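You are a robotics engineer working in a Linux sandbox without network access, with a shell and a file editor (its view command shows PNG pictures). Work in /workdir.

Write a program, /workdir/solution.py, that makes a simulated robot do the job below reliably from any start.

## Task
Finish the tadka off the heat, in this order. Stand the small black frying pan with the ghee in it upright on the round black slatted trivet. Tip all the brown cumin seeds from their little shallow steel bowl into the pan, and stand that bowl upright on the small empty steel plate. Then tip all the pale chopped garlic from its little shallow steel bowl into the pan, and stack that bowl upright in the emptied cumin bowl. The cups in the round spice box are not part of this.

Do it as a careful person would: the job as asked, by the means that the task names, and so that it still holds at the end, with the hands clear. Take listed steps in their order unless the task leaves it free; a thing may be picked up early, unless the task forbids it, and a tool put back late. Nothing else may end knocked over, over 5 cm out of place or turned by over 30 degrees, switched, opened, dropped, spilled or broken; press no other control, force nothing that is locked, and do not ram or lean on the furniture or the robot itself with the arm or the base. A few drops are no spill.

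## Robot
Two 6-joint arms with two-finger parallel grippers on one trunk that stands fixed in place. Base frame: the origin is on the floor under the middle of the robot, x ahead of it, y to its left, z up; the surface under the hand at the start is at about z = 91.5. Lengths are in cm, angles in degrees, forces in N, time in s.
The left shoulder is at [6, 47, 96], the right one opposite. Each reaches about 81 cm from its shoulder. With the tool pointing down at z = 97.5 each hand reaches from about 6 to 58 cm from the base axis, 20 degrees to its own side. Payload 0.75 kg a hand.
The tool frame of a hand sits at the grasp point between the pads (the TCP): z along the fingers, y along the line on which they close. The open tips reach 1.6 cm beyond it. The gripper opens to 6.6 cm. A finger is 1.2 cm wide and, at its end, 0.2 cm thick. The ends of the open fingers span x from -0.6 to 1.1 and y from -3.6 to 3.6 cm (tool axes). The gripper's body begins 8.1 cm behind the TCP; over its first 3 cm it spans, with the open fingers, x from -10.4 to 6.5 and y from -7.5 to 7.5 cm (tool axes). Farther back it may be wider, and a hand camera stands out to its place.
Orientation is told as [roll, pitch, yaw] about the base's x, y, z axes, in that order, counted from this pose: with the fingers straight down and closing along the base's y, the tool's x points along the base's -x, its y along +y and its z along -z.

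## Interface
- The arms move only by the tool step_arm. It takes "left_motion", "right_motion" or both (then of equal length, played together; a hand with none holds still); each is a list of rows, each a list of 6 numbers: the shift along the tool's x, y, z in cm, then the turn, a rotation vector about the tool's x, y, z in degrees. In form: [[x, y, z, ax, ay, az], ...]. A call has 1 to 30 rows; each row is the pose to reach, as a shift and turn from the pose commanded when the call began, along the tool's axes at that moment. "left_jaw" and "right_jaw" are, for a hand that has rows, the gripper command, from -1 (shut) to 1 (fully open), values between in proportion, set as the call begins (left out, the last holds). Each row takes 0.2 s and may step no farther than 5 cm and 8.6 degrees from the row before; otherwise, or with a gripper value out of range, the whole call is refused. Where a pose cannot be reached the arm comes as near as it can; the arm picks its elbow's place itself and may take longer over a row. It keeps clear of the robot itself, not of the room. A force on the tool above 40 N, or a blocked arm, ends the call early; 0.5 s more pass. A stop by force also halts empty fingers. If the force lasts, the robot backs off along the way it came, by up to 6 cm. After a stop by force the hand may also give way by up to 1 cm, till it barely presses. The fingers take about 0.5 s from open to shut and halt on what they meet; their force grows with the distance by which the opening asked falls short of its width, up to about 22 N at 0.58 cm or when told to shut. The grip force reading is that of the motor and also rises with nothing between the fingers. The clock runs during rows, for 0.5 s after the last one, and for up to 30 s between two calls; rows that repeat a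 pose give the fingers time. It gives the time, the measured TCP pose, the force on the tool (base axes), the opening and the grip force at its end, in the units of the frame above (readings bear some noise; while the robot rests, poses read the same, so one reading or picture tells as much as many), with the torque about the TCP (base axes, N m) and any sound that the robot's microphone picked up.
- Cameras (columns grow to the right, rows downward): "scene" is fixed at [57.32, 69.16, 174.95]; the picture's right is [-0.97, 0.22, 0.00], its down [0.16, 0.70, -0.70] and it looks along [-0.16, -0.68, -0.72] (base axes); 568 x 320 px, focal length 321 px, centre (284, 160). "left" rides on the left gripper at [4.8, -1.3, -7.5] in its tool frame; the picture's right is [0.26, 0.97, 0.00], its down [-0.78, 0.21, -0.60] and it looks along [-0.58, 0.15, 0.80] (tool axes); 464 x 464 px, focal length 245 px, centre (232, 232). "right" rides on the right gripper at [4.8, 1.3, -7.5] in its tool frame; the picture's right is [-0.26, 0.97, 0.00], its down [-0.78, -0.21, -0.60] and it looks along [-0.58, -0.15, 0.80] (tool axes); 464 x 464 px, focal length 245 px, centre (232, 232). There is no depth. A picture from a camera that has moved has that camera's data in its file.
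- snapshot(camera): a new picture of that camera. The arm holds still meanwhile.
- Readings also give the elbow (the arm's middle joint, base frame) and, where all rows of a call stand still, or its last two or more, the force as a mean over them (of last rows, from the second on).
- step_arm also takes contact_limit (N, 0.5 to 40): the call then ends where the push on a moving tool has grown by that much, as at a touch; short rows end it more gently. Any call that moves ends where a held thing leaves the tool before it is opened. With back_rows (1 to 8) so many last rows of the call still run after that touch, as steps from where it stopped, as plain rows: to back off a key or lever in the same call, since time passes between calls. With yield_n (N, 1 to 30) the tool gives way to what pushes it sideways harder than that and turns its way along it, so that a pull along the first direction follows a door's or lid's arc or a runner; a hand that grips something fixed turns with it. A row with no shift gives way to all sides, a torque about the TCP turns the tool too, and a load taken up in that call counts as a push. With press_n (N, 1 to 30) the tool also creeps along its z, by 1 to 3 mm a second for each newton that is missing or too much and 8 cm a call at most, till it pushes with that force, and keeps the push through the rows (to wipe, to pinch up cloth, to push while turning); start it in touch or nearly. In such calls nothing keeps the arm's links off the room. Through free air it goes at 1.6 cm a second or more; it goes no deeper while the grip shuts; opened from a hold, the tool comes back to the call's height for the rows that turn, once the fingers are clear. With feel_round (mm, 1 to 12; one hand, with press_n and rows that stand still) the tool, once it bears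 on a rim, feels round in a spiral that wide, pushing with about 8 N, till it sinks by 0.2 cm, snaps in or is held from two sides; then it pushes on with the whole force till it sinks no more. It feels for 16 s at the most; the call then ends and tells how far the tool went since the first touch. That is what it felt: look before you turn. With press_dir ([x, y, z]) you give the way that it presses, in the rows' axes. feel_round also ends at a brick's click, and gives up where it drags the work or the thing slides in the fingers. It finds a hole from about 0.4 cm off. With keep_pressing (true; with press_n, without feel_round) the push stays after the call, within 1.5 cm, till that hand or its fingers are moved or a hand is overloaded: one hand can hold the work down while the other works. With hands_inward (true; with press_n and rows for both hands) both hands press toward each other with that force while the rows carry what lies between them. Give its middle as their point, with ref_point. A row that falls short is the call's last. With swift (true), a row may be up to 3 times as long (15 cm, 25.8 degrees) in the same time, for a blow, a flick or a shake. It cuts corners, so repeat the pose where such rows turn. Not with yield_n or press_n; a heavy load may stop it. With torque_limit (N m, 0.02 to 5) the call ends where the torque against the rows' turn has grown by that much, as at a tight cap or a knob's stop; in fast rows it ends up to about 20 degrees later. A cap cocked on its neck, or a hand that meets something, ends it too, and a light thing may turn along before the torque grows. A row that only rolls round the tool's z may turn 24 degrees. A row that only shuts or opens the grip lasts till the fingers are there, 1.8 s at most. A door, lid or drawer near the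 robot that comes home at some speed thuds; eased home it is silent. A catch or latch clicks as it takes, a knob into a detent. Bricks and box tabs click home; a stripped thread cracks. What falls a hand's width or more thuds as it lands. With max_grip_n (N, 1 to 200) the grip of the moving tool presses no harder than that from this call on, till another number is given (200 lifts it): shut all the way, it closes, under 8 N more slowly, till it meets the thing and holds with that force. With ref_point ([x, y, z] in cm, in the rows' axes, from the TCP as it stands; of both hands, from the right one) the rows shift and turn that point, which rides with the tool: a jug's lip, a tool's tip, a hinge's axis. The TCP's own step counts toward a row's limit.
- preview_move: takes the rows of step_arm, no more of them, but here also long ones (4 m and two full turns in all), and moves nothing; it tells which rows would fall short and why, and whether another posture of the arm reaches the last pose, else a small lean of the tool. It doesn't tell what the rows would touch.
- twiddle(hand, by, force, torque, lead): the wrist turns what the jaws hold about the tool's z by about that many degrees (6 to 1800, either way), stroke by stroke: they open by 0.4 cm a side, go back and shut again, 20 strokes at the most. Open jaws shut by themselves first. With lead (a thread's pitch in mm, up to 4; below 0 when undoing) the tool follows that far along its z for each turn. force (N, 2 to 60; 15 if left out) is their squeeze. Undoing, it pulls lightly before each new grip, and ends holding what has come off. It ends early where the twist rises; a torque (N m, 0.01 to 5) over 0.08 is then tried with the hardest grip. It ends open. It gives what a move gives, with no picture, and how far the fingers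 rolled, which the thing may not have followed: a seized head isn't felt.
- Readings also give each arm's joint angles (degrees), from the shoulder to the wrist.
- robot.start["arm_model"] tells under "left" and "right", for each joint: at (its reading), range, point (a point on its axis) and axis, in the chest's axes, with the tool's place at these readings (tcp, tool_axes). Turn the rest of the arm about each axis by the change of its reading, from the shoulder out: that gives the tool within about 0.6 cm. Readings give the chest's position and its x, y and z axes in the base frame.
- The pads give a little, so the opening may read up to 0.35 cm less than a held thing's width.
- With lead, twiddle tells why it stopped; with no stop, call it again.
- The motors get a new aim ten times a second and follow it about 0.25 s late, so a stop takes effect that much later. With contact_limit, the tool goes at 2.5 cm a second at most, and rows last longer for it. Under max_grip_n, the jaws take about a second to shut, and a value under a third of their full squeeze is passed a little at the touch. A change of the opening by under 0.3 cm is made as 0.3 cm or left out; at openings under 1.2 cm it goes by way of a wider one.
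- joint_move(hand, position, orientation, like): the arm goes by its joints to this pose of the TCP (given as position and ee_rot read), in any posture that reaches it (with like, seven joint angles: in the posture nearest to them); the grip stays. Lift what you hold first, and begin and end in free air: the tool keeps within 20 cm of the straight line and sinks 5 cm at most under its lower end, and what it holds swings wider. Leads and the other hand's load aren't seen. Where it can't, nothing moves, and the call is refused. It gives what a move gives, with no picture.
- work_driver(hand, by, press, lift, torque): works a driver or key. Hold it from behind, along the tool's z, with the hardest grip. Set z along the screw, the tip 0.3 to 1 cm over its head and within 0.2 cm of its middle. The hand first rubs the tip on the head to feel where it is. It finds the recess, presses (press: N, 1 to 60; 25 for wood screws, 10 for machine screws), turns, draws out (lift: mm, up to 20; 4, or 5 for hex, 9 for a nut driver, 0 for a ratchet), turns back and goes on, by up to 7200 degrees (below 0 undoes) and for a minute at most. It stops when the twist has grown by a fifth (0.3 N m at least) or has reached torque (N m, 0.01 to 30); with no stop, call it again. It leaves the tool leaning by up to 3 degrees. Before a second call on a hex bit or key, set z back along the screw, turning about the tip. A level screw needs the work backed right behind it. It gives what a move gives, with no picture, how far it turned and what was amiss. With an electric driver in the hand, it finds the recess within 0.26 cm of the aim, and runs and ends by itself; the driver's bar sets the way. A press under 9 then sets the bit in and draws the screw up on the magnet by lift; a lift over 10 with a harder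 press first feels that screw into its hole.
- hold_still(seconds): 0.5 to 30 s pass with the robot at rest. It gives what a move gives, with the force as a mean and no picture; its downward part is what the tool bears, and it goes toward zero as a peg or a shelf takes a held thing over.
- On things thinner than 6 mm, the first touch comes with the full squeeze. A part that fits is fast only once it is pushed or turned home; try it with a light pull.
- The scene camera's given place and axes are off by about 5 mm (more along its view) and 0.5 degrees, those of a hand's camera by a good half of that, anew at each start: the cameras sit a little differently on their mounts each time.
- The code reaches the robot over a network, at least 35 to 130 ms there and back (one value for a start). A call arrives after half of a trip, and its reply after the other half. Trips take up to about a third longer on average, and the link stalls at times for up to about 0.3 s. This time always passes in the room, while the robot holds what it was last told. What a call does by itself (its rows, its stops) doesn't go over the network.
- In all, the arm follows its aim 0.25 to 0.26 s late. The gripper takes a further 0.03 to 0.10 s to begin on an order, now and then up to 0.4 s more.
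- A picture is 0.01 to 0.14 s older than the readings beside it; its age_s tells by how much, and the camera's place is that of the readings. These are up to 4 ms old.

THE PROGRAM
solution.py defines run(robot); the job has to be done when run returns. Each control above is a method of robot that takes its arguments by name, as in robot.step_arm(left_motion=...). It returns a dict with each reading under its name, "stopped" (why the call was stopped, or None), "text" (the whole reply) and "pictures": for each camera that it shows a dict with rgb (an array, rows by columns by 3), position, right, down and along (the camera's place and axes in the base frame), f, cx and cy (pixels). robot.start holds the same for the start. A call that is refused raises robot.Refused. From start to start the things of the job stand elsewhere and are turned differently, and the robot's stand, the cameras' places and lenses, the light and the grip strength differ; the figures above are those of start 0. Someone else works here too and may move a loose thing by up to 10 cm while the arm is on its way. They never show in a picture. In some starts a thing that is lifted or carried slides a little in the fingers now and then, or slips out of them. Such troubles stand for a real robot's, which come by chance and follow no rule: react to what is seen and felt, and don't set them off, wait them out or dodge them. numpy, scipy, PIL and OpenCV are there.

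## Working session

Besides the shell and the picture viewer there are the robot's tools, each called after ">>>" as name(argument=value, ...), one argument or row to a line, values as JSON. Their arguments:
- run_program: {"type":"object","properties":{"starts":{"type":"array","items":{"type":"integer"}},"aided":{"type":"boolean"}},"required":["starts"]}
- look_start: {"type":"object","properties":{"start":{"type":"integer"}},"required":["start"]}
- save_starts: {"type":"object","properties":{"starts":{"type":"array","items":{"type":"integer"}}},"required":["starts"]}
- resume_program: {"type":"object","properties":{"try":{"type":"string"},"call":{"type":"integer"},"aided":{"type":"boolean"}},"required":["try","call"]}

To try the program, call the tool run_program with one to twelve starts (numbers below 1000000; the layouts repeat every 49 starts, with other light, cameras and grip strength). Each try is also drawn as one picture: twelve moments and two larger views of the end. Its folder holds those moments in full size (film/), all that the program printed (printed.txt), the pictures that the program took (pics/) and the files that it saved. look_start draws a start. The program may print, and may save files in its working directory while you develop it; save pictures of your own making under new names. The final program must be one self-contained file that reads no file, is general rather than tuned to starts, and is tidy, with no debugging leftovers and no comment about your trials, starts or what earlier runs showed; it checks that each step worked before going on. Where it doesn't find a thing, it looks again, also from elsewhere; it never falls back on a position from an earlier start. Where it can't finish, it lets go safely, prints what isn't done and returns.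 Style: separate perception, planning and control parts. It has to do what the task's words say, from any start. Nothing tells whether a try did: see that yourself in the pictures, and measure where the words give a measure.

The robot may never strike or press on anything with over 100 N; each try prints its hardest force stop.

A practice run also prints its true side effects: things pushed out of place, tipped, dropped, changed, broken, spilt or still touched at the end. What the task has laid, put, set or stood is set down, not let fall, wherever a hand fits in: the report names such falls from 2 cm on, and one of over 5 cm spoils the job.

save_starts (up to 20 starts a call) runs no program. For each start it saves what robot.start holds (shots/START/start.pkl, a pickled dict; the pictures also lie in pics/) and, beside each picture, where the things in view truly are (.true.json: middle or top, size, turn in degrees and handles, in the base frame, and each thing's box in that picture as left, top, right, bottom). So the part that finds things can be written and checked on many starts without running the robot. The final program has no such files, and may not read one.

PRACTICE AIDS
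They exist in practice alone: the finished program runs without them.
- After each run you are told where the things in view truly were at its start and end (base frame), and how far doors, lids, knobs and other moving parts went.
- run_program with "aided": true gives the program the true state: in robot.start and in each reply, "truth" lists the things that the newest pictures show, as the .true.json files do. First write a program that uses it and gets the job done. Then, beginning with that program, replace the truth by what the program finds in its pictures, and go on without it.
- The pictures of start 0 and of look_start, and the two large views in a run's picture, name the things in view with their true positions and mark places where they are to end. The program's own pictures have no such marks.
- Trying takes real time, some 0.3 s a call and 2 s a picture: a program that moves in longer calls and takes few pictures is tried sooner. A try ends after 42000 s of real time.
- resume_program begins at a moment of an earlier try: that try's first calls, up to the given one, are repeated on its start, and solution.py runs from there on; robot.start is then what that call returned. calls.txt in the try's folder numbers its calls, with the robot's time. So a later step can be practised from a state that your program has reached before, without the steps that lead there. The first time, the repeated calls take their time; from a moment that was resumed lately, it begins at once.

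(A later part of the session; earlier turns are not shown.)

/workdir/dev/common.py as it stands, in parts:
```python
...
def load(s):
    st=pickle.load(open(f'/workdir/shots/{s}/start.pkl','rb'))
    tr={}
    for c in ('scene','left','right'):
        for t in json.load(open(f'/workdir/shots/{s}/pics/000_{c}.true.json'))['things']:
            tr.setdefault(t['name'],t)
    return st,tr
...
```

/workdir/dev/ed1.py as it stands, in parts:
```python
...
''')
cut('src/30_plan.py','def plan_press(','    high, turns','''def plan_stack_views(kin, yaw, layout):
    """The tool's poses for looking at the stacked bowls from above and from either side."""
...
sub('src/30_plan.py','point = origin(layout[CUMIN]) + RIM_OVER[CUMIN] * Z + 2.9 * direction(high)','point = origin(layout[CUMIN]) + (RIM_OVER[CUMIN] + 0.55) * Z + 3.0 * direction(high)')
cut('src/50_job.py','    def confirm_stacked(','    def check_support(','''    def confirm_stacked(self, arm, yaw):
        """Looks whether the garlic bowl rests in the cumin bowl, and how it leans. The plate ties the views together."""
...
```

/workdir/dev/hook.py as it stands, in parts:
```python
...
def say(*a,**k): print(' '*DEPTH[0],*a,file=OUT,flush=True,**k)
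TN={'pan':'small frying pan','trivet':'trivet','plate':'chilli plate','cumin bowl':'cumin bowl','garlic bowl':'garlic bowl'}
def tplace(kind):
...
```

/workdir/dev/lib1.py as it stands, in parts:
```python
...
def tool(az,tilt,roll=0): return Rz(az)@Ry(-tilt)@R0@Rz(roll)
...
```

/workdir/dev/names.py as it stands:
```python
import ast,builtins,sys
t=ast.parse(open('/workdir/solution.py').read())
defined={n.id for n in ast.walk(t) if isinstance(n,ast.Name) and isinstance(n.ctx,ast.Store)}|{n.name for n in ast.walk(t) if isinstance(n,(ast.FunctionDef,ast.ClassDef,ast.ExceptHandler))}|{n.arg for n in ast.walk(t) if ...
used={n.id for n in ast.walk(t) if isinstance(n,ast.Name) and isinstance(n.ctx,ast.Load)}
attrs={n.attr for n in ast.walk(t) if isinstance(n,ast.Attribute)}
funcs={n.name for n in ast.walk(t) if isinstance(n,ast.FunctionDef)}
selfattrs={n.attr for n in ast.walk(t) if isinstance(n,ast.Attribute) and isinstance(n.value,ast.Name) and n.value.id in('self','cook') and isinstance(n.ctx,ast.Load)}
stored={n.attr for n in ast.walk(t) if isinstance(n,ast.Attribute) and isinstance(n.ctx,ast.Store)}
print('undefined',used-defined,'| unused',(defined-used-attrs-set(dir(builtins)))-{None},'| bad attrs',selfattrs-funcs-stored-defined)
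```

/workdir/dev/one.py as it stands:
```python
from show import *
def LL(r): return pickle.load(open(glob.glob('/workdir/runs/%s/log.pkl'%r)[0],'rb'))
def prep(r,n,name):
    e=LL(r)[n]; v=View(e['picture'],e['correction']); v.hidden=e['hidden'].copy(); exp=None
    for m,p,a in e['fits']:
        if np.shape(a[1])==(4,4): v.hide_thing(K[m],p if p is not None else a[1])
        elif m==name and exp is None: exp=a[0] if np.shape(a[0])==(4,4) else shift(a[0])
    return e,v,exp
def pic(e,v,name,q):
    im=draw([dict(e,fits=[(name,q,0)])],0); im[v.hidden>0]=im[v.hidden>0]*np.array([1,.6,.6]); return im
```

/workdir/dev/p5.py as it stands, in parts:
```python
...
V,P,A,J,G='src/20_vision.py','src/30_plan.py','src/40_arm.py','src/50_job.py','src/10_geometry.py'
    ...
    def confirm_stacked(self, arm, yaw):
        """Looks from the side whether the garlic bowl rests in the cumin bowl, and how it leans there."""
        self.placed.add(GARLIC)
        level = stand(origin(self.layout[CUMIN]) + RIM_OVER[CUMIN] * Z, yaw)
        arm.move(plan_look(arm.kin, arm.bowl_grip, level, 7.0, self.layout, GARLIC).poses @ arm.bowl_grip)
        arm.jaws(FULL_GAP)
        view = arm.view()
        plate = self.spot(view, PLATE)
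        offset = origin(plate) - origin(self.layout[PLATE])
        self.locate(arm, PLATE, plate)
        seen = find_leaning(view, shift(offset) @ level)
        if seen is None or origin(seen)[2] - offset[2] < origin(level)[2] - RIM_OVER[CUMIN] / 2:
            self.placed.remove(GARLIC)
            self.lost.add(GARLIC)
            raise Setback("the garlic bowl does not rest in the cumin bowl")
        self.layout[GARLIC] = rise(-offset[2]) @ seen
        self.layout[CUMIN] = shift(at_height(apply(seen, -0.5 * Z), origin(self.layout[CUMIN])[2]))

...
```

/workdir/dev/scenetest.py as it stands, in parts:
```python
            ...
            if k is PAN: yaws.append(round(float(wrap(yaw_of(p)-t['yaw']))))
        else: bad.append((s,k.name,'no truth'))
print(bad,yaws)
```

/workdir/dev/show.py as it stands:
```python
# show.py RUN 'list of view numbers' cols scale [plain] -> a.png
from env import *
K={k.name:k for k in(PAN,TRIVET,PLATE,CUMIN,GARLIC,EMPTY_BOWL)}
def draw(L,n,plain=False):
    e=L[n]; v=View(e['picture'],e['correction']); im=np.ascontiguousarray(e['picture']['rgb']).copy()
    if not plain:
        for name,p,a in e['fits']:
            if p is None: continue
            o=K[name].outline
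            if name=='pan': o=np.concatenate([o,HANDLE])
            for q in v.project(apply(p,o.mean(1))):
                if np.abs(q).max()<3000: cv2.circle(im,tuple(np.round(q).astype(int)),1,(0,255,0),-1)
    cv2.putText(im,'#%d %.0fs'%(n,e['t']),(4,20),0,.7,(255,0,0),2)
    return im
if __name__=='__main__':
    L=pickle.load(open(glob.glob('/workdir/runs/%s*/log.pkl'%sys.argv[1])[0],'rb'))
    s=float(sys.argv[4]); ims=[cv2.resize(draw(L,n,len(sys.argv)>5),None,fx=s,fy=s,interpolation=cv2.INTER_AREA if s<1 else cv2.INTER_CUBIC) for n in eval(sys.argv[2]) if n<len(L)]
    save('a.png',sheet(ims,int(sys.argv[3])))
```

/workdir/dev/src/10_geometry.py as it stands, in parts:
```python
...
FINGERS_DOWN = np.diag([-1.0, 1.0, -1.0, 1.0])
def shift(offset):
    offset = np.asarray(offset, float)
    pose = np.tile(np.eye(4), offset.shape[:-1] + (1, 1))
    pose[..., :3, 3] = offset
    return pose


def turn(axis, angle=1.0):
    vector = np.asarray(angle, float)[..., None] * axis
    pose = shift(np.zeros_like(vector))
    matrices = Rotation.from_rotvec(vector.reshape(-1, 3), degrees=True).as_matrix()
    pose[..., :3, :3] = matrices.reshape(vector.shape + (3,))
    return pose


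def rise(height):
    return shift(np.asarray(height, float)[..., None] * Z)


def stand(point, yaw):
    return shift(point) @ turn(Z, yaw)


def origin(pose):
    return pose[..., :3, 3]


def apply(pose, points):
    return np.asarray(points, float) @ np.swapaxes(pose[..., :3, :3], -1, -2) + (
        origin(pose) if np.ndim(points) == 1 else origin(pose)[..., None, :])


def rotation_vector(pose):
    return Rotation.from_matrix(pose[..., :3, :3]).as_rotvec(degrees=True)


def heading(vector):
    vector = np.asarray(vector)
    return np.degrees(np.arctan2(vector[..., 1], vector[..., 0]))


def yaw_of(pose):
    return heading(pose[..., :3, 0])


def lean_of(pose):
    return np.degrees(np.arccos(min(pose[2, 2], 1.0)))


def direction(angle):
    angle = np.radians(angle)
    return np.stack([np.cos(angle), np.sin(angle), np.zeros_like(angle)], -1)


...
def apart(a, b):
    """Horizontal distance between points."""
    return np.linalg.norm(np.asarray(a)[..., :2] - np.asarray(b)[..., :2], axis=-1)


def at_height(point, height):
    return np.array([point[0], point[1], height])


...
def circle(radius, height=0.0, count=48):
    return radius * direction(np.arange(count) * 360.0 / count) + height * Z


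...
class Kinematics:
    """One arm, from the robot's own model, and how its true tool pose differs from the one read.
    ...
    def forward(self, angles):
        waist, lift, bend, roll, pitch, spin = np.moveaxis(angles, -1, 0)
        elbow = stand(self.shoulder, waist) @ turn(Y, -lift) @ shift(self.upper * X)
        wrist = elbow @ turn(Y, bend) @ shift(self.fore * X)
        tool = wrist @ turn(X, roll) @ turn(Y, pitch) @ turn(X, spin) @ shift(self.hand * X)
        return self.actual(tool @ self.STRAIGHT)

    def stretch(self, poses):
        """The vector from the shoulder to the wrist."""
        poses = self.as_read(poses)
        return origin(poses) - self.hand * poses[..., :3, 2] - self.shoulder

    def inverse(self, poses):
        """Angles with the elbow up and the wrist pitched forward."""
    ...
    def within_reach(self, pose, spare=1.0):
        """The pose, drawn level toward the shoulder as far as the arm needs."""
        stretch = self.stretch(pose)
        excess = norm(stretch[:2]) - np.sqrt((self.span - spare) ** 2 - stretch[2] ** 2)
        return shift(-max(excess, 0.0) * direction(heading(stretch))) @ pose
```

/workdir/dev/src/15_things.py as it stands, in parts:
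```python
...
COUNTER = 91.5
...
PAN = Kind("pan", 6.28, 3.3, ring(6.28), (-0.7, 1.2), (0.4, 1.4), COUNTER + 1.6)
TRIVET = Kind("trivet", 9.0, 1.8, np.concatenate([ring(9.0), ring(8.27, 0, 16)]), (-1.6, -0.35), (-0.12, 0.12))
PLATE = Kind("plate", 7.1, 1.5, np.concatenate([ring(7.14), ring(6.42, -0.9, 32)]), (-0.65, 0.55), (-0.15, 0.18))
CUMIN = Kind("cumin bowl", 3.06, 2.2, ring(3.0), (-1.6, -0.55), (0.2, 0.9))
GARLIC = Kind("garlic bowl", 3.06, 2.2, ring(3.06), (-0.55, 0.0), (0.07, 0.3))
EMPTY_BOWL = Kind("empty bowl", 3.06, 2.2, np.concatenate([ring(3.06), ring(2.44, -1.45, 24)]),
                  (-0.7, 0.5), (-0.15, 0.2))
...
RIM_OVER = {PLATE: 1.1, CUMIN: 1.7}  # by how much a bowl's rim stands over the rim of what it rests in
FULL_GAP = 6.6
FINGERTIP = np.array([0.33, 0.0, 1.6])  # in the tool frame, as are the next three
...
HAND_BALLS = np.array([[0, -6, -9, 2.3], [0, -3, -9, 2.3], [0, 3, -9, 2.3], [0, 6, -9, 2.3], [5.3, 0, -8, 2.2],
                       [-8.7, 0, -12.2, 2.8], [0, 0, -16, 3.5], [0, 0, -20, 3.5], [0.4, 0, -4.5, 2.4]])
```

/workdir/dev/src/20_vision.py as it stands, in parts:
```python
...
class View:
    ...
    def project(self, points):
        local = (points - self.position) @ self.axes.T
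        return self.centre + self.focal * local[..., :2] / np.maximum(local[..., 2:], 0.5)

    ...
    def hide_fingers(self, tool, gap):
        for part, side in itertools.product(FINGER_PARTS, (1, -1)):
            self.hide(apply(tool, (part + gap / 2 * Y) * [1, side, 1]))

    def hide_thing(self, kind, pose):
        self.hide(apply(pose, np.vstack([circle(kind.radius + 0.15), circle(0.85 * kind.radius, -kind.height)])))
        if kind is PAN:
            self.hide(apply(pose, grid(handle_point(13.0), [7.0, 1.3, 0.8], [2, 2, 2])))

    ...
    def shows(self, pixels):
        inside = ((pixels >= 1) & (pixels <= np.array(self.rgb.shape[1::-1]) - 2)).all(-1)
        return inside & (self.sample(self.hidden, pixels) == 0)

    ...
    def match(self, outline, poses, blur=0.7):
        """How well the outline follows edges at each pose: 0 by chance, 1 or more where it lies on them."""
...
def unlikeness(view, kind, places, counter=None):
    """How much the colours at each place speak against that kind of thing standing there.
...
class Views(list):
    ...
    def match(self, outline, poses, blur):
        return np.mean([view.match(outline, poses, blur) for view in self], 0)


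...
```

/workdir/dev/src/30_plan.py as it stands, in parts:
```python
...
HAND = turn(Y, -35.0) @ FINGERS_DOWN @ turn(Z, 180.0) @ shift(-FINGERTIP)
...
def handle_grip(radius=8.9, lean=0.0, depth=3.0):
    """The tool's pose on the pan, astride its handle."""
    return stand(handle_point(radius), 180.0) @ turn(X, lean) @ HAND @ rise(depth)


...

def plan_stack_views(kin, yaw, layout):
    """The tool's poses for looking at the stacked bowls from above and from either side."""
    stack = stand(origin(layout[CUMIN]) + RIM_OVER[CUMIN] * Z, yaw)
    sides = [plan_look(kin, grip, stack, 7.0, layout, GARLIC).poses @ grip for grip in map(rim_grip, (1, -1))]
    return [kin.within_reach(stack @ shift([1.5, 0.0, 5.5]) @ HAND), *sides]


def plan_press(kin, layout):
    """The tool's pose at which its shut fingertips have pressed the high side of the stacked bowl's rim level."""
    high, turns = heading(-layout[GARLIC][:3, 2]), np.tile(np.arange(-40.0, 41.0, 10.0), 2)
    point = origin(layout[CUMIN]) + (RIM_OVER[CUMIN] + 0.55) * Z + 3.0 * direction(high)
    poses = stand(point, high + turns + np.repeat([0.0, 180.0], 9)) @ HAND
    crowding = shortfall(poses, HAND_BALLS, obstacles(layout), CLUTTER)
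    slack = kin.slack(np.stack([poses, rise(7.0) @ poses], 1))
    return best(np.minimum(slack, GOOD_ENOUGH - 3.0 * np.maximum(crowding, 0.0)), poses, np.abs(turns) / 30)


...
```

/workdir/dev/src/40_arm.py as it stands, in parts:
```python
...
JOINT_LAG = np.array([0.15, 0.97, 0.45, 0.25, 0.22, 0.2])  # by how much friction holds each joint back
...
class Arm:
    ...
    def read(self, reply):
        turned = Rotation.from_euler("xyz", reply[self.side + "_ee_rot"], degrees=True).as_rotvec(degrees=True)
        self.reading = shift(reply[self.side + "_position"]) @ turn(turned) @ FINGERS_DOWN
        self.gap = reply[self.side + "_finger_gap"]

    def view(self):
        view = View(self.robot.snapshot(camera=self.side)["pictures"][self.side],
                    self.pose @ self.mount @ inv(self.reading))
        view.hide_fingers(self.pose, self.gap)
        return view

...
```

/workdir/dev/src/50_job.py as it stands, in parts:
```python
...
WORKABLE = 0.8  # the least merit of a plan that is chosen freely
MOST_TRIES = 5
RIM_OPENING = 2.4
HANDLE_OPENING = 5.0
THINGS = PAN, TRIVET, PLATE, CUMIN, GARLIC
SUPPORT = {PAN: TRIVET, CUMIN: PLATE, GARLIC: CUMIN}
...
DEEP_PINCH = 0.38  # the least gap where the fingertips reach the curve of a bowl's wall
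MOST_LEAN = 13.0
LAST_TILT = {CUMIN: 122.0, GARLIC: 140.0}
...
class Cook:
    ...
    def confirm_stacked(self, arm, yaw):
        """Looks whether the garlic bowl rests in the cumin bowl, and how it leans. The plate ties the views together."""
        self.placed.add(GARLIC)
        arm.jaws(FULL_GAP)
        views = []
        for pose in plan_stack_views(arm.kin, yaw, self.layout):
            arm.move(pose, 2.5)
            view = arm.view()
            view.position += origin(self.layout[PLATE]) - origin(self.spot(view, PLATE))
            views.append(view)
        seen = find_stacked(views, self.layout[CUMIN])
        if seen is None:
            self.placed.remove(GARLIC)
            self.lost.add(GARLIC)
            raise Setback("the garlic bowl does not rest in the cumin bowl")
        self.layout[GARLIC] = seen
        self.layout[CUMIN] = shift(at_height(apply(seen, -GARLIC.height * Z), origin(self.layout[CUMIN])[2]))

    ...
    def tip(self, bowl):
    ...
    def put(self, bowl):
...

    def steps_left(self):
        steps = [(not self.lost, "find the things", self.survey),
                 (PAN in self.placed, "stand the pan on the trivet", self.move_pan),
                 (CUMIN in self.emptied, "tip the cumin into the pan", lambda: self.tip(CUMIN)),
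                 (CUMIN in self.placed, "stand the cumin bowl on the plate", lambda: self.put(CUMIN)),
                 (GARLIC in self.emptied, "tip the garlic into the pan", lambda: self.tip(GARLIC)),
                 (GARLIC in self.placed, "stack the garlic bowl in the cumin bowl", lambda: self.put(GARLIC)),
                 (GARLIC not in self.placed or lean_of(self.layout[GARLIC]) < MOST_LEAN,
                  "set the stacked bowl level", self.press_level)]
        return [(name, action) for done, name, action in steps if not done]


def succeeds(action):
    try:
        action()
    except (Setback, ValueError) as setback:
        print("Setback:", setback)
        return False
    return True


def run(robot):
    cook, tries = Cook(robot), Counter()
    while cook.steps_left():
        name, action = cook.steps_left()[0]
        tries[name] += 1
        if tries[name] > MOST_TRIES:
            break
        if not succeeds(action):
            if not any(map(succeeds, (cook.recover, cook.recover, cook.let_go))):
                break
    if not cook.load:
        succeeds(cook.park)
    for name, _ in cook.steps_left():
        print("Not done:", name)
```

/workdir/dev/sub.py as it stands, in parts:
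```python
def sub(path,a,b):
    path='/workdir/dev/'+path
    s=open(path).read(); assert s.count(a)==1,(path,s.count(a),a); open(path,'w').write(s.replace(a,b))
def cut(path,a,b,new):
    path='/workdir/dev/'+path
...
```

```bash
cd /workdir/dev; cat > ed2.py <<'E'
from sub import *
cut('src/30_plan.py','def plan_stack_views(','def plan_press(','''def plan_stack_views(kin, yaw, layout):
    """The tool's poses for looking at the stacked bowls from above and from either side."""
    stack = origin(layout[CUMIN]) + RIM_OVER[CUMIN] * Z
    places = apply(stand(stack, yaw), [[1.5, 0.0, 5.5], [-5.0, 7.0, 6.5], [-5.0, -7.0, 6.5]])
    yaws = yaw + heading(places - kin.shoulder) - heading(stack - kin.shoulder)
    return [kin.within_reach(pose) for pose in stand(places, yaws) @ HAND]


''')
sub('src/50_job.py','apply(seen, -GARLIC.height * Z)','apply(seen, -0.5 * Z)')
cut('src/50_job.py','    def steps_left(self):','def succeeds(','''    def steps_left(self):
        """The name and action of each step that is not done, and how often it may be tried."""
        level = GARLIC not in self.placed or lean_of(self.layout[GARLIC]) < MOST_LEAN
        steps = [(not self.lost, "find the things", self.survey, 4),
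                 (PAN in self.placed, "stand the pan on the trivet", self.move_pan, 5),
                 (CUMIN in self.emptied, "tip the cumin into the pan", lambda: self.tip(CUMIN), 5),
                 (CUMIN in self.placed, "stand the cumin bowl on the plate", lambda: self.put(CUMIN), 5),
                 (GARLIC in self.emptied, "tip the garlic into the pan", lambda: self.tip(GARLIC), 5),
                 (GARLIC in self.placed, "stack the garlic bowl in the cumin bowl", lambda: self.put(GARLIC), 5),
                 (level, "set the stacked bowl level", self.press_level, 2)]
        return [step for done, *step in steps if not done]


''')
sub('src/50_job.py','name, action = cook.steps_left()[0]','name, action, most_tries = cook.steps_left()[0]')
sub('src/50_job.py','if tries[name] > MOST_TRIES:','if tries[name] > most_tries:')
sub('src/50_job.py','for name, _ in cook.steps_left():','for name, *_ in cook.steps_left():')
sub('src/50_job.py','MOST_TRIES = 5\n','')
sub('src/50_job.py','MOST_LEAN = 13.0','MOST_LEAN = 12.0')
E
python ed2.py; python t12.py | tail -3; python names.py; ./build.sh; python scenetest.py 0 40; awk 'length>120{print FILENAME": "FNR": "length}' src/*.py; ls
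```

```text
[ 29.8 -21.2 102.4] slant 5 head 171 [np.float64(1.0), np.float64(0.77)] 11.9
[ 22.3 -27.1 103.4] slant 28 head 44 [np.float64(0.83), np.float64(0.79)] 10.6
[ 35.9 -28.2 103.4] slant 33 head 134 [np.float64(0.71), np.float64(0.81)] 12.3
undefined set() | unused {'_', 'time', '__getattr__'} | bad attrs set()
[(16, 'garlic bowl', 'none'), (23, 'garlic bowl', 'none'), (26, 'plate', 'none')] [0, -1, 1, 1, -2, 0, 1, -1, -2, 1, -2, 0, 0, 0, 2, 0, 2, -1, -1, 0, 0, -2, 0, 0, -2, -1, 0, -1, 0, 1, 0, -1, -1, 0, 1, 1, 0, -1, -1, -1]
src/15_things.py: 46: 126
src/15_things.py: 47: 121
src/30_plan.py: 190: 121
src/50_job.py: 57: 121
src/50_job.py: 214: 121
src/50_job.py: 445: 121
a.png
b.png
build.sh
common.py
d2.py
d3.py
d4.py
d5.py
e1.py
e2.py
e3.py
ed1.py
ed2.py
env.py
exp.sh
exp2.sh
feat.py
feat2.py
fing.py
fingpose.py
hand.pkl
hook.py
hook0.py
kin.py
lag.py
lag2.py
lay.py
lib0.py
lib1.py
names.py
one.py
p1.py
p2.py
p3.py
p4.py
p5.py
pantest.py
prof.py
reach.py
reg.py
reg2.py
s2.py
scene.pkl
scenetest.py
sheet0.png
sheet1.png
sheet2.png
sheet3.png
show.py
sol_017.py
src
src_016
src_017
stack.pkl
sub.py
t1.py
t10.py
t11.py
t12.py
t2.py
t3.py
t4.py
t5.py
t6.py
t7.py
t8.py
t9.py
v1.py
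v2.py
x1.py
```

```bash
cd /workdir/dev; sed -i 's/\[-5.0, 7.0, 6.5\], \[-5.0, -7.0, 6.5\]/[-6.0, 6.5, 6.5], [-6.0, -6.5, 6.5]/' src/30_plan.py; cat env.py common.py | head -50; python - <<'E'
import pickle,json,glob
st=pickle.load(open('/workdir/shots/3/start.pkl','rb')); print({k:(type(v).__name__) for k,v in st.items()}); print({k:type(v).__name__ for k,v in st['pictures']['left'].items()})
T=json.load(open(glob.glob('/workdir/shots/3/pics/*scene.true.json')[0])); T=T if isinstance(T,list) else next(x for x in T.values() if isinstance(x,list)); print([(t['name'],t['centre'],t['size']) for t in T])
E
```

```text
import glob
for _f in sorted(glob.glob('/workdir/dev/src/*.py')): exec(compile(open(_f).read(),_f,'exec'))
from common import load,save,sheet,poly,circ
import pickle,sys,time
np.set_printoptions(precision=2,suppress=True,linewidth=200)
import pickle, json, numpy as np, cv2, glob, os
def load(s):
    st=pickle.load(open(f'/workdir/shots/{s}/start.pkl','rb'))
    tr={}
    for c in ('scene','left','right'):
        for t in json.load(open(f'/workdir/shots/{s}/pics/000_{c}.true.json'))['things']:
            tr.setdefault(t['name'],t)
    return st,tr
def save(name,img): cv2.imwrite(name,cv2.cvtColor(np.ascontiguousarray(img),cv2.COLOR_RGB2BGR))
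def sheet(imgs,cols):
    h=max(i.shape[0] for i in imgs); w=max(i.shape[1] for i in imgs)
    rows=(len(imgs)+cols-1)//cols
    out=np.zeros((rows*h,cols*w,3),np.uint8)
    for k,i in enumerate(imgs): out[k//cols*h:k//cols*h+i.shape[0],k%cols*w:k%cols*w+i.shape[1]]=i
    return out
def proj(p,X):
    d=np.asarray(X,float)-p['position']; z=d@p['along']
    return np.stack([p['cx']+p['f']*(d@p['right'])/z,p['cy']+p['f']*(d@p['down'])/z],-1)
def circ(c,r,n=48):
    a=np.linspace(0,2*np.pi,n); return np.asarray(c,float)+np.stack([r*np.cos(a),r*np.sin(a),0*a],-1)
def poly(im,uv,col=(0,255,0),k=1):
    if np.abs(uv).max()<5000: cv2.polylines(im,[np.round((uv*k-0.5)*16).astype(np.int32)],False,col,1,cv2.LINE_AA,4)
{'stopped': 'NoneType', 'text': 'str', 'time_s': 'float', 'left_position': 'list', 'left_ee_rot': 'list', 'left_force': 'list', 'left_wrist_torque': 'list', 'left_finger_gap': 'float', 'left_grasp_force': 'float', 'left_joint angles': 'list', 'left_elbow': 'list', 'right_position': 'list', 'right_ee_rot': 'list', 'right_force': 'list', 'right_wrist_torque': 'list', 'right_finger_gap': 'float', 'right_grasp_force': 'float', 'right_joint angles': 'list', 'right_elbow': 'list', 'chest position': 'list', 'chest axes': 'list', 'pictures': 'dict', 'arm_model': 'dict'}
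{'position': 'ndarray', 'right': 'ndarray', 'down': 'ndarray', 'along': 'ndarray', 'f': 'float', 'cx': 'float', 'cy': 'float', 'age_s': 'float', 'rgb': 'ndarray'}Traceback (most recent call last):
  File "<stdin>", line 3, in <module>
KeyError: 'size'
```

```bash
cd /workdir/dev; cat > mock.py <<'E'
# mock.py FROM TO [seed-of-troubles] [v]: dry run of the whole program on a kinematic stand-in (no real vision, no physics)
import glob,sys,io,contextlib,traceback
for _f in sorted(glob.glob('/workdir/dev/src/*.py')): exec(compile(open(_f).read(),_f,'exec'))
from common import load
np.set_printoptions(precision=1,suppress=True,linewidth=200)
TN={'small frying pan':PAN,'trivet':TRIVET,'chilli plate':PLATE,'cumin bowl':CUMIN,'garlic bowl':GARLIC}
RV=View; real_search=search
class View(RV):
    def __init__(s,p,c=np.eye(4)):
        s.scene=p['rgb'].shape[1]>500
        if s.scene and 'v' not in W.cache: W.cache['v']=RV(p)
        s.rgb=W.cache['v'].rgb if s.scene else np.zeros((464,464,3),np.float32)
        s.axes=np.array([p['right'],p['down'],p['along']])@c[:3,:3].T; s.position=apply(c,p['position']); s.c=c
        s.focal,s.centre=p['f'],np.array([p['cx'],p['cy']])-.5; s.hidden=np.zeros(s.rgb.shape[:2],np.uint8)
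def mount_error(*a): return np.eye(4)
def find(view,kind,expected,spreads,avoid=(),counter=None,handle=False):
    ks=[k for k in (CUMIN,GARLIC) if k in W.empty and k is not W.held] if kind is EMPTY_BOWL else [kind] if kind not in W.empty else []
    for sp in spreads:
        for k in sorted(ks,key=lambda k:apart(origin(W.T[k]),origin(expected))):
            p=view.c@W.T[k]; d=np.abs(origin(p)-origin(expected))
            vis=view.shows(view.project(apply(p,circle(k.radius)))).mean()
            if (d<np.array(sp)+[.8,.8,.8]).all() and all(apart(origin(p),a)>4 for a in avoid):
                if vis>(.3 if counter is None else .7):
                    if vis<.45: W.note('vis %s %.2f'%(k.name,vis))
                    return stand(origin(p)+W.rng.normal(0,[.03,.03,.1])+(W.bias if view.scene else 0),yaw_of(p if handle else expected))
                if counter is None: W.note('hidden %s %.2f'%(k.name,vis))
def find_in_grip(view,kind,tool,expected):
    p=view.c@W.T[W.held] if W.held else None
    return None if p is None else p if kind is PAN else shift(origin(p)-origin(expected))@expected
def find_stacked(views,lower):
    for v in views:
        f=v.shows(v.project(apply(W.T[GARLIC],circle(3.06)))).mean()
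        if f<.6: W.note('stack view %.2f'%f)
    W.looks+=1
    return shift(origin(W.T[GARLIC]))@turn(direction(W.rng.uniform(0,360)),20. if W.looks==1 and W.trouble else 3.) if apart(origin(W.T[GARLIC]),origin(W.T[CUMIN]))<1 else None
def holds_food(v,b): return W.held not in W.empty
class World:
    class Refused(Exception): pass
    def __init__(s,n,trouble):
        s.start,tr=load(n); s.rng=np.random.default_rng(n+1000*trouble); s.trouble=trouble; s.cache={}; s.T={}; s.looks=0
        for nm,k in TN.items():
            if nm not in tr: raise KeyError(nm)
            t=tr[nm]; s.T[k]=stand(at_height(np.array(t['centre'])-(6.65*direction(t['yaw']) if k is PAN else 0),k.top),t['yaw'])
        s.hob=origin(s.T[PAN]).copy(); s.bias=np.r_[s.rng.normal(0,.8,2),0]; s.held=None; s.empty=set(); s.t=0; s.notes=[]; s.shots=0; s.A={}
        for side in('left','right'):
            kin=Kinematics(s.start['arm_model'][side],np.array(s.start['chest position']))
            r=shift(s.start[side+'_position'])@turn(Rotation.from_euler('xyz',s.start[side+'_ee_rot'],degrees=True).as_rotvec(degrees=True))@FINGERS_DOWN
            s.A[side]=dict(kin=kin,cmd=r,pose=r,q=kin.inverse(r),gap=6.59,first=r)
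        s.movable=[THINGS[i] for i in s.rng.choice([1,2,3,4],2,replace=False)] if trouble else []
        s.slip=s.rng.integers(1,14) if trouble and s.rng.random()<.6 else -1
    def note(s,x):
        if x.split()[:2] not in [n.split()[1:3] for n in s.notes[-3:]]: s.notes.append('%.0f %s'%(s.t,x))
    def floor(s,k,p):
        f=COUNTER+(1.6 if k is PAN and apart(p,s.hob)<6 else 0)
        for o,h in((TRIVET,1.8),(PLATE,.4),(CUMIN,1.7),(PAN,0.)):
            if o is not k and apart(p,origin(s.T[o]))<o.radius: f=max(f,origin(s.T[o])[2]-o.height+h)
        return f+k.height
    def snapshot(s,camera):
        p=dict(s.start['pictures'][camera]); s.shots+=1
        if camera!='scene':
            d=s.A[camera]['pose']@inv(s.A[camera]['first']); p['position']=apply(d,p['position'])
            for a in('right','down','along'): p[a]=d[:3,:3]@p[a]
        return dict(pictures={camera:p})
    def step_arm(s,**k):
        side='left' if 'left_motion' in k else 'right'; A=s.A[side]; kin=A['kin']; rows=np.array(k[side+'_motion']); assert np.isfinite(rows).all() and 0<len(rows)<=30
        P=shift(rows[:,:3])@turn(rows[:,3:]); D=inv(np.concatenate([[np.eye(4)],P[:-1]]))@P
        assert norm(origin(D),axis=1).max()<5 and norm(rotation_vector(D),axis=1).max()<8.6
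        if side+'_jaw' in k:
            g=(k[side+'_jaw']+1)/2*FULL_GAP; assert 0<=g<=FULL_GAP+1e-9
            if s.held and s.by==side and g>2:
                p=origin(s.T[s.held]); f=s.floor(s.held,p)
                if p[2]-f>.3: s.note('drop %s %.1f'%(s.held.name,p[2]-f))
                s.T[s.held]=stand(at_height(p,f),yaw_of(s.T[s.held])); s.held=None
            A['gap']=g; tip=apply(A['pose'],FINGERTIP)
            if g==0:
                for t in(GARLIC,CUMIN):
                    c=origin(s.T[t])
                    if not s.held and abs(apart(tip,c)-2.95)<1 and .4<c[2]-tip[2]<2: s.held,A['gap']=t,.3+max(c[2]-tip[2]-1,0)*.5
                l=apply(inv(s.T[PAN]),tip)
                if not s.held and 8<l[0]<14 and abs(l[1])<1.5 and l[2]<0: s.held,A['gap']=PAN,1.9
                if s.held: s.by,s.grip=side,inv(A['pose'])@s.T[s.held]
        for c in A['cmd']@P:
            s.t+=.2; qc=kin.inverse(c)
            if kin.span<norm(kin.stretch(c)): s.note('reach '+side)
            if (qc<kin.low).any() or (qc>kin.high).any(): s.note('limit %s %s'%(side,qc))
            if np.abs(qc-A['q']).max()>60: s.note('jump %s %s'%(side,qc-A['q']))
            A['q']=np.clip(A['q'],qc-JOINT_LAG,qc+JOINT_LAG); A['pose']=kin.forward(A['q']); mine=s.held and s.by==side
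            if mine:
                p=A['pose']@s.grip; up=max(s.floor(s.held,origin(p))-origin(p)[2],0) if lean_of(p)<15 else 0
                if up>2.8: s.note('bump %s %.1f'%(s.held.name,up))
                A['pose']=rise(up)@A['pose']; s.T[s.held]=A['pose']@s.grip
                if lean_of(p)>100:
                    if apart(origin(p),origin(s.T[PAN]))>4.5: s.note('SPILL')
                    s.empty.add(s.held)
            tip=apply(A['pose'],FINGERTIP); l=apply(inv(s.T[PAN]),tip)
            if not s.held and 2.5<A['gap']<4 and l[2]<0 and 7<norm(l[:2])<14 and abs(l[1])<3: s.T[PAN]=s.T[PAN]@turn(Z,heading(l)-np.clip(heading(l),-4,4))
            B=apply(A['pose'],HAND_BALLS[:,:3])
            for t in THINGS:
                o=origin(s.T[t]); gap=np.hypot(np.maximum(apart(B,o)-t.radius,0),np.maximum(B[:,2]-o[2],0))-HAND_BALLS[:,3]
                if t is not s.held and gap.min()<0: s.note('touch %s %.1f'%(t.name,gap.min()))
                if t in s.movable and apart(tip,o)<22 and s.rng.random()<.3:
                    s.movable.remove(t)
                    for _ in range(30):
                        q=o+s.rng.uniform(4,10)*direction(s.rng.uniform(0,360))
                        if t is not s.held and q[0]>origin(s.T[TRIVET])[0]-3 and all(apart(q,origin(s.T[u]))>t.radius+u.radius+1 for u in THINGS if u is not t) and apart(q,s.hob+np.clip(q[1]-s.hob[1],5,45)*Y)>15+t.radius and not any(0<apart(o,origin(s.T[u]))<3 for u in THINGS):
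                            s.T[t]=stand(q,yaw_of(s.T[t])); s.notes.append('%.0f (moved %s)'%(s.t,t.name)); break
        if s.held and s.held is not PAN and 1<origin(s.T[s.held])[2]-s.floor(s.held,origin(s.T[s.held]))<5 and apart(origin(s.T[s.held]),origin(s.T[PAN]))>10:
            s.slip-=1
            if s.slip==0:
                p=origin(s.T[s.held]); s.T[s.held]=stand(at_height(p,s.floor(s.held,p)),0); s.notes.append('%.0f (slip %s)'%(s.t,s.held.name)); s.held=None; s.A[s.by]['gap']=0
        A['cmd']=c; s.t+=.6; out=dict(stopped=None)
        for sd,a in s.A.items():
            out.update({sd+'_position':origin(a['pose']),sd+'_ee_rot':Rotation.from_matrix((a['pose']@inv(FINGERS_DOWN))[:3,:3]).as_euler('xyz',degrees=True),sd+'_finger_gap':a['gap']})
        return out
for n in eval(sys.argv[1]):
    try: W=World(n,int(sys.argv[2]))
    except KeyError as e: print(n,'no truth',e); continue
    o=io.StringIO()
    with contextlib.redirect_stdout(o):
        try: run(W)
        except Exception: print(traceback.format_exc()[-500:])
    ok=len(W.empty)==2 and all(apart(origin(W.T[k]),origin(W.T[u]))<1.5 for k,u in SUPPORT.items())
    print(n,'ok' if ok else 'FAIL','%.0fs'%W.t,W.shots,'; '.join(W.notes)[:330],o.getvalue().replace('Setback: ','').replace('\n','|')[:400],flush=True)
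E
time python mock.py '[0,1]' 0
```

```text
0 FAIL 143s 34  the pan is not in the hand|the pan is not in the hand|the pan is not in the hand|the pan is not in the hand|the pan is not in the hand|Not done: stand the pan on the trivet|Not done: tip the cumin into the pan|Not done: stand the cumin bowl on the plate|Not done: tip the garlic into the pan|Not done: stack the garlic bowl in the cumin bowl|
1 FAIL 152s 34  the pan is not in the hand|the pan is not in the hand|the pan is not in the hand|the pan is not in the hand|the pan is not in the hand|Not done: stand the pan on the trivet|Not done: tip the cumin into the pan|Not done: stand the cumin bowl on the plate|Not done: tip the garlic into the pan|Not done: stack the garlic bowl in the cumin bowl|
real	0m14.863s
user	0m14.867s
sys	0m0.075s
```

```bash
cd /workdir/dev; sed -i 's/8<l\[0\]<14/6.5<l[0]<14/' mock.py; time (python mock.py 'range(0,20)' 0 > m0.txt & python mock.py 'range(20,40)' 0 > m1.txt; wait); cat m0.txt m1.txt | cut -c1-330
```

```text
0 FAIL 270s 59 47 hidden trivet 0.25 the trivet does not show under the pan|the trivet does not show under the pan|the trivet does not show under the pan|the trivet does not show under the pan|the trivet does not show under the pan|Not done: stand the pan on the trivet|Not done: tip the cumin into the pan|Not done: stand the cum
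1 FAIL 281s 56 31 hidden trivet 0.25; 271 drop pan 0.4 the trivet does not show under the pan|the trivet does not show under the pan|the trivet does not show under the pan|the trivet does not show under the pan|the trivet does not show under the pan|Not done: stand the pan on the trivet|Not done: tip the cumin into the pan|Not d
2 FAIL 268s 59 48 hidden trivet 0.23 the trivet does not show under the pan|the trivet does not show under the pan|the trivet does not show under the pan|the trivet does not show under the pan|the trivet does not show under the pan|Not done: stand the pan on the trivet|Not done: tip the cumin into the pan|Not done: stand the cum
3 FAIL 288s 59 47 hidden trivet 0.25 the trivet does not show under the pan|the trivet does not show under the pan|the trivet does not show under the pan|the trivet does not show under the pan|the trivet does not show under the pan|Not done: stand the pan on the trivet|Not done: tip the cumin into the pan|Not done: stand the cum
4 FAIL 285s 59 47 hidden trivet 0.23 the trivet does not show under the pan|the trivet does not show under the pan|the trivet does not show under the pan|the trivet does not show under the pan|the trivet does not show under the pan|Not done: stand the pan on the trivet|Not done: tip the cumin into the pan|Not done: stand the cum
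5 FAIL 286s 59 46 hidden trivet 0.23; 69 bump pan 2.9 the trivet does not show under the pan|the trivet does not show under the pan|the trivet does not show under the pan|the trivet does not show under the pan|the trivet does not show under the pan|Not done: stand the pan on the trivet|Not done: tip the cumin into the pan|Not do
6 FAIL 274s 59 46 hidden trivet 0.25 the trivet does not show under the pan|the trivet does not show under the pan|the trivet does not show under the pan|the trivet does not show under the pan|the trivet does not show under the pan|Not done: stand the pan on the trivet|Not done: tip the cumin into the pan|Not done: stand the cum
7 FAIL 276s 59 47 hidden trivet 0.25 the trivet does not show under the pan|the trivet does not show under the pan|the trivet does not show under the pan|the trivet does not show under the pan|the trivet does not show under the pan|Not done: stand the pan on the trivet|Not done: tip the cumin into the pan|Not done: stand the cum
8 FAIL 266s 59 47 hidden trivet 0.23 the trivet does not show under the pan|the trivet does not show under the pan|the trivet does not show under the pan|the trivet does not show under the pan|the trivet does not show under the pan|Not done: stand the pan on the trivet|Not done: tip the cumin into the pan|Not done: stand the cum
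9 FAIL 270s 56 30 hidden trivet 0.27 the trivet does not show under the pan|the trivet does not show under the pan|the trivet does not show under the pan|the trivet does not show under the pan|the trivet does not show under the pan|Not done: stand the pan on the trivet|Not done: tip the cumin into the pan|Not done: stand the cum
10 FAIL 274s 59 49 hidden trivet 0.25 the trivet does not show under the pan|the trivet does not show under the pan|the trivet does not show under the pan|the trivet does not show under the pan|the trivet does not show under the pan|Not done: stand the pan on the trivet|Not done: tip the cumin into the pan|Not done: stand the cu
11 FAIL 278s 59 45 hidden trivet 0.25 the trivet does not show under the pan|the trivet does not show under the pan|the trivet does not show under the pan|the trivet does not show under the pan|the trivet does not show under the pan|Not done: stand the pan on the trivet|Not done: tip the cumin into the pan|Not done: stand the cu
12 FAIL 290s 59 48 hidden trivet 0.25; 225 bump pan 2.9 the trivet does not show under the pan|the trivet does not show under the pan|the trivet does not show under the pan|the trivet does not show under the pan|the trivet does not show under the pan|Not done: stand the pan on the trivet|Not done: tip the cumin into the pan|Not 
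13 FAIL 282s 59 49 hidden trivet 0.23 the trivet does not show under the pan|the trivet does not show under the pan|the trivet does not show under the pan|the trivet does not show under the pan|the trivet does not show under the pan|Not done: stand the pan on the trivet|Not done: tip the cumin into the pan|Not done: stand the cu
14 FAIL 281s 56 31 hidden trivet 0.25 the trivet does not show under the pan|the trivet does not show under the pan|the trivet does not show under the pan|the trivet does not show under the pan|the trivet does not show under the pan|Not done: stand the pan on the trivet|Not done: tip the cumin into the pan|Not done: stand the cu
15 FAIL 260s 56 30 hidden trivet 0.23; 101 drop pan 0.5 the trivet does not show under the pan|the trivet does not show under the pan|the trivet does not show under the pan|the trivet does not show under the pan|the trivet does not show under the pan|Not done: stand the pan on the trivet|Not done: tip the cumin into the pan|Not 
16 FAIL 272s 56 31 hidden trivet 0.27 the trivet does not show under the pan|the trivet does not show under the pan|the trivet does not show under the pan|the trivet does not show under the pan|the trivet does not show under the pan|Not done: stand the pan on the trivet|Not done: tip the cumin into the pan|Not done: stand the cu
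17 FAIL 279s 59 48 hidden trivet 0.25 the trivet does not show under the pan|the trivet does not show under the pan|the trivet does not show under the pan|the trivet does not show under the pan|the trivet does not show under the pan|Not done: stand the pan on the trivet|Not done: tip the cumin into the pan|Not done: stand the cu
18 FAIL 278s 56 30 hidden trivet 0.25 the trivet does not show under the pan|the trivet does not show under the pan|the trivet does not show under the pan|the trivet does not show under the pan|the trivet does not show under the pan|Not done: stand the pan on the trivet|Not done: tip the cumin into the pan|Not done: stand the cu
19 FAIL 307s 59 49 hidden trivet 0.23 the trivet does not show under the pan|the trivet does not show under the pan|the trivet does not show under the pan|the trivet does not show under the pan|the trivet does not show under the pan|Not done: stand the pan on the trivet|Not done: tip the cumin into the pan|Not done: stand the cu
20 FAIL 282s 56 29 hidden trivet 0.25 the trivet does not show under the pan|the trivet does not show under the pan|the trivet does not show under the pan|the trivet does not show under the pan|the trivet does not show under the pan|Not done: stand the pan on the trivet|Not done: tip the cumin into the pan|Not done: stand the cu
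21 FAIL 279s 59 45 hidden trivet 0.23; 118 bump pan 2.8 the trivet does not show under the pan|the trivet does not show under the pan|the trivet does not show under the pan|the trivet does not show under the pan|the trivet does not show under the pan|Not done: stand the pan on the trivet|Not done: tip the cumin into the pan|Not 
22 FAIL 286s 59 47 hidden trivet 0.21 the trivet does not show under the pan|the trivet does not show under the pan|the trivet does not show under the pan|the trivet does not show under the pan|the trivet does not show under the pan|Not done: stand the pan on the trivet|Not done: tip the cumin into the pan|Not done: stand the cu
23 FAIL 253s 56 28 hidden trivet 0.23 the trivet does not show under the pan|the trivet does not show under the pan|the trivet does not show under the pan|the trivet does not show under the pan|the trivet does not show under the pan|Not done: stand the pan on the trivet|Not done: tip the cumin into the pan|Not done: stand the cu
24 FAIL 281s 59 50 hidden trivet 0.25 the trivet does not show under the pan|the trivet does not show under the pan|the trivet does not show under the pan|the trivet does not show under the pan|the trivet does not show under the pan|Not done: stand the pan on the trivet|Not done: tip the cumin into the pan|Not done: stand the cu
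25 FAIL 259s 56 30 hidden trivet 0.25 the trivet does not show under the pan|the trivet does not show under the pan|the trivet does not show under the pan|the trivet does not show under the pan|the trivet does not show under the pan|Not done: stand the pan on the trivet|Not done: tip the cumin into the pan|Not done: stand the cu
26 FAIL 278s 59 48 hidden trivet 0.23 the trivet does not show under the pan|the trivet does not show under the pan|the trivet does not show under the pan|the trivet does not show under the pan|the trivet does not show under the pan|Not done: stand the pan on the trivet|Not done: tip the cumin into the pan|Not done: stand the cu
27 FAIL 285s 59 48 hidden trivet 0.23 the trivet does not show under the pan|the trivet does not show under the pan|the trivet does not show under the pan|the trivet does not show under the pan|the trivet does not show under the pan|Not done: stand the pan on the trivet|Not done: tip the cumin into the pan|Not done: stand the cu
28 FAIL 293s 59 48 hidden trivet 0.27 the trivet does not show under the pan|the trivet does not show under the pan|the trivet does not show under the pan|the trivet does not show under the pan|the trivet does not show under the pan|Not done: stand the pan on the trivet|Not done: tip the cumin into the pan|Not done: stand the cu
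29 FAIL 279s 59 50 hidden trivet 0.23 the trivet does not show under the pan|the trivet does not show under the pan|the trivet does not show under the pan|the trivet does not show under the pan|the trivet does not show under the pan|Not done: stand the pan on the trivet|Not done: tip the cumin into the pan|Not done: stand the cu
30 FAIL 276s 59 47 hidden trivet 0.23 the trivet does not show under the pan|the trivet does not show under the pan|the trivet does not show under the pan|the trivet does not show under the pan|the trivet does not show under the pan|Not done: stand the pan on the trivet|Not done: tip the cumin into the pan|Not done: stand the cu
31 FAIL 284s 59 48 hidden trivet 0.23 the trivet does not show under the pan|the trivet does not show under the pan|the trivet does not show under the pan|the trivet does not show under the pan|the trivet does not show under the pan|Not done: stand the pan on the trivet|Not done: tip the cumin into the pan|Not done: stand the cu
32 FAIL 284s 59 47 hidden trivet 0.25 the trivet does not show under the pan|the trivet does not show under the pan|the trivet does not show under the pan|the trivet does not show under the pan|the trivet does not show under the pan|Not done: stand the pan on the trivet|Not done: tip the cumin into the pan|Not done: stand the cu
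33 FAIL 282s 59 51 hidden trivet 0.23; 169 bump pan 2.8 the trivet does not show under the pan|the trivet does not show under the pan|the trivet does not show under the pan|the trivet does not show under the pan|the trivet does not show under the pan|Not done: stand the pan on the trivet|Not done: tip the cumin into the pan|Not 
34 FAIL 279s 59 47 hidden trivet 0.23 the trivet does not show under the pan|the trivet does not show under the pan|the trivet does not show under the pan|the trivet does not show under the pan|the trivet does not show under the pan|Not done: stand the pan on the trivet|Not done: tip the cumin into the pan|Not done: stand the cu
35 FAIL 288s 59 48 hidden trivet 0.25 the trivet does not show under the pan|the trivet does not show under the pan|the trivet does not show under the pan|the trivet does not show under the pan|the trivet does not show under the pan|Not done: stand the pan on the trivet|Not done: tip the cumin into the pan|Not done: stand the cu
36 FAIL 285s 59 49 hidden trivet 0.23; 175 bump pan 2.9 the trivet does not show under the pan|the trivet does not show under the pan|the trivet does not show under the pan|the trivet does not show under the pan|the trivet does not show under the pan|Not done: stand the pan on the trivet|Not done: tip the cumin into the pan|Not 
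37 FAIL 265s 56 31 hidden trivet 0.25 the trivet does not show under the pan|the trivet does not show under the pan|the trivet does not show under the pan|the trivet does not show under the pan|the trivet does not show under the pan|Not done: stand the pan on the trivet|Not done: tip the cumin into the pan|Not done: stand the cu
38 FAIL 268s 59 46 hidden trivet 0.21 the trivet does not show under the pan|the trivet does not show under the pan|the trivet does not show under the pan|the trivet does not show under the pan|the trivet does not show under the pan|Not done: stand the pan on the trivet|Not done: tip the cumin into the pan|Not done: stand the cu
39 FAIL 276s 56 28 hidden trivet 0.23 the trivet does not show under the pan|the trivet does not show under the pan|the trivet does not show under the pan|the trivet does not show under the pan|the trivet does not show under the pan|Not done: stand the pan on the trivet|Not done: tip the cumin into the pan|Not done: stand the cu
real	2m34.876s
user	5m2.501s
sys	0m0.227s
```

```bash
cd /workdir; grep -h -A2 "aim_at trivet" runs/01[67]*/dev.txt | grep "=\|none" | cut -c1-120; cd dev; cat > t13.py <<'E'
from one import *
for r in ('016_start1','016_start4','016_start19','016_start23','016_start26','016_start34','017_start1','017_start23','017_start26','017_start34','012_start1','012_start4','012_start16','012_start19'):
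    L=LL(r)
    for n,e in enumerate(L):
        if e.get('gap',9)<2.5 and any(m=='trivet' for m,p,a in e['fits']) and any(m=='pan' and np.shape(a[1])==(4,4) for m,p,a in e['fits']):
            e,v,exp=prep(r,n,'trivet'); pp=[p if p is not None else a[1] for m,p,a in e['fits'] if m=='pan'][0]
            q=find(v,TRIVET,exp,[[2,2,1.3],[12,12,1.3]]); t=np.array(e['truth']['trivet']['centre'])
            print(r,n,'pan off',(origin(pp)-origin(exp)).round(1),'vis %.2f'%v.shows(v.project(apply(exp,circle(9)))).mean(),None if q is None else ((origin(q)-origin(exp)).round(1),round(float(v.match(TRIVET.outline,q[None])[0]),2),round(float(unlikeness(v,TRIVET,origin(q)[None])[0]),2)))
e=LL('017_start34')
n=[n for n,x in enumerate(e) if x.get('gap',9)<2.5 and x['side']=='right' or x.get('gap',9)<2.5][1]; x=e[n]; print(x['side'])
for up in (4,2.5,6):
  for ax,ay in ((0,0),(0,4.5),(0,-4.5),(0,7),(0,-7),(4,0),(7,0),(4,4),(4,-4),(-4,0)):
    pan=shift([ax,ay,up+PAN.height]); tool=pan@handle_grip()
    v=View(x['picture'],tool@inv(x['tool'])@x['correction']); v.hide_fingers(tool,1.9); v.hide_thing(PAN,pan)
    print((ax,ay),'%.2f'%v.shows(v.project(circle(9))).mean(),end='; ')
  print('up',up)
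E
python t13.py
```

```text
   = [28.9 15.2 93.3]@0
   none #26 trivet [33.04 10.91 93.3 ] [1.  1.  0.6]
   = [39.3 13.5 93.3]@0
   = [29.2 -2.4 93.3]@0
016_start1 13 pan off [-0.1  0.   5.2] vis 0.29 (array([-0.1, -0.4,  0. ]), 1.01, 0.0)
016_start4 13 pan off [-0.2 -0.2  7.2] vis 0.25 (array([0.3, 0.2, 0. ]), 0.88, 0.0)
016_start19 13 pan off [-0.2  0.1  7. ] vis 0.23 None
016_start19 22 pan off [0.  0.1 7.2] vis 0.23 (array([ 0.2, -0.8,  0.5]), 0.66, 0.0)
016_start23 11 pan off [-0.1  0.   7. ] vis 0.25 (array([-0.3,  0.5,  0. ]), 0.95, 0.0)
016_start26 17 pan off [-0.2 -0.   7. ] vis 0.23 (array([-0.1, -0.4,  0. ]), 1.05, 0.0)
016_start34 10 pan off [0.2 0.2 5.6] vis 0.25 (array([ 0.2, -0.2, -0.2]), 1.04, 0.0)
017_start1 10 pan off [12.1 -1.3  6.6] vis 0.15 None
017_start1 22 pan off [12.1 -1.3  5.6] vis 0.31 (array([-2.1,  0. ,  0.2]), 0.72, 0.0)
017_start1 23 pan off [11.8 -1.1  7.3] vis 0.27 (array([-0.9, -0.7, -0.7]), 0.81, 0.0)
017_start1 24 pan off [12.  -0.7  7. ] vis 0.27 (array([0.3, 0.1, 0.1]), 0.77, 0.0)
017_start1 25 pan off [-0.  -0.   7.1] vis 0.25 (array([ 1.7, -0. , -0.7]), 0.9, 0.0)
017_start23 14 pan off [11.5  2.6  7.2] vis 0.12 None
017_start23 23 pan off [11.4  2.6  7.3] vis 0.10 (array([-0.3,  0.6, -1.4]), 0.62, 0.0)
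017_start23 24 pan off [11.6  2.4  7.2] vis 0.15 (array([-1. , -0.6, -0.4]), 0.73, 0.0)
017_start23 25 pan off [11.5  2.7  7.6] vis 0.15 (array([-0.2, -0.1,  0. ]), 0.74, 0.0)
017_start23 26 pan off [-0.1  0.   7.2] vis 0.29 (array([1.7, 0.5, 1.7]), 0.78, 0.0)
017_start26 14 pan off [11.9 -0.7  6.8] vis 0.06 None
017_start26 23 pan off [12.  -0.3  6.7] vis 0.08 (array([-0.2,  0.7, -0.6]), 0.61, 0.0)
017_start26 24 pan off [11.9 -0.2  6.9] vis 0.08 None
017_start26 33 pan off [11.7 -0.2  7. ] vis 0.15 (array([ 0. , -0.3, -1.7]), 0.98, 0.0)
017_start26 34 pan off [11.9 -0.1  6.8] vis 0.15 (array([-0.3, -0.7, -0.3]), 0.65, 0.0)
017_start26 35 pan off [-0.2  0.   7.2] vis 0.25 (array([0.7, 0.4, 1.4]), 0.95, 0.0)
017_start34 10 pan off [10.9  4.7  7.2] vis 0.12 None
017_start34 19 pan off [10.9  4.8  7.5] vis 0.42 (array([-0.5, -1.2, -1.5]), 1.12, 0.0)
017_start34 20 pan off [10.9  5.   7.2] vis 0.42 (array([-0.2,  0. ,  0.1]), 1.14, 0.0)
017_start34 21 pan off [ 0.1 -0.   7.2] vis 0.25 (array([0.8, 1.1, 0.9]), 1.12, 0.0)
012_start1 10 pan off [-0.1 -0.1  6.3] vis 0.25 (array([ 0.5, -0.3,  0.4]), 0.96, 0.0)
012_start4 13 pan off [-0.1 -0.1  6.5] vis 0.27 (array([0.7, 0.4, 0.2]), 0.89, 0.0)
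012_start16 14 pan off [-0.  -0.1  7.1] vis 0.25 (array([-0. , -0.1,  0.1]), 1.01, 0.0)
012_start19 16 pan off [-0.1  0.1  7.3] vis 0.25 (array([ 0.8, -0.4,  0.3]), 0.67, 0.0)
left
(0, 0) 0.25; (0, 4.5) 0.19; (0, -4.5) 0.25; (0, 7) 0.08; (0, -7) 0.25; (4, 0) 0.15; (7, 0) 0.00; (4, 4) 0.25; (4, -4) 0.19; (-4, 0) 0.23; up 4
(0, 0) 0.27; (0, 4.5) 0.12; (0, -4.5) 0.27; (0, 7) 0.08; (0, -7) 0.10; (4, 0) 0.12; (7, 0) 0.00; (4, 4) 0.21; (4, -4) 0.25; (-4, 0) 0.25; up 2.5
(0, 0) 0.21; (0, 4.5) 0.23; (0, -4.5) 0.23; (0, 7) 0.15; (0, -7) 0.21; (4, 0) 0.15; (7, 0) 0.00; (4, 4) 0.29; (4, -4) 0.12; (-4, 0) 0.23; up 6
```

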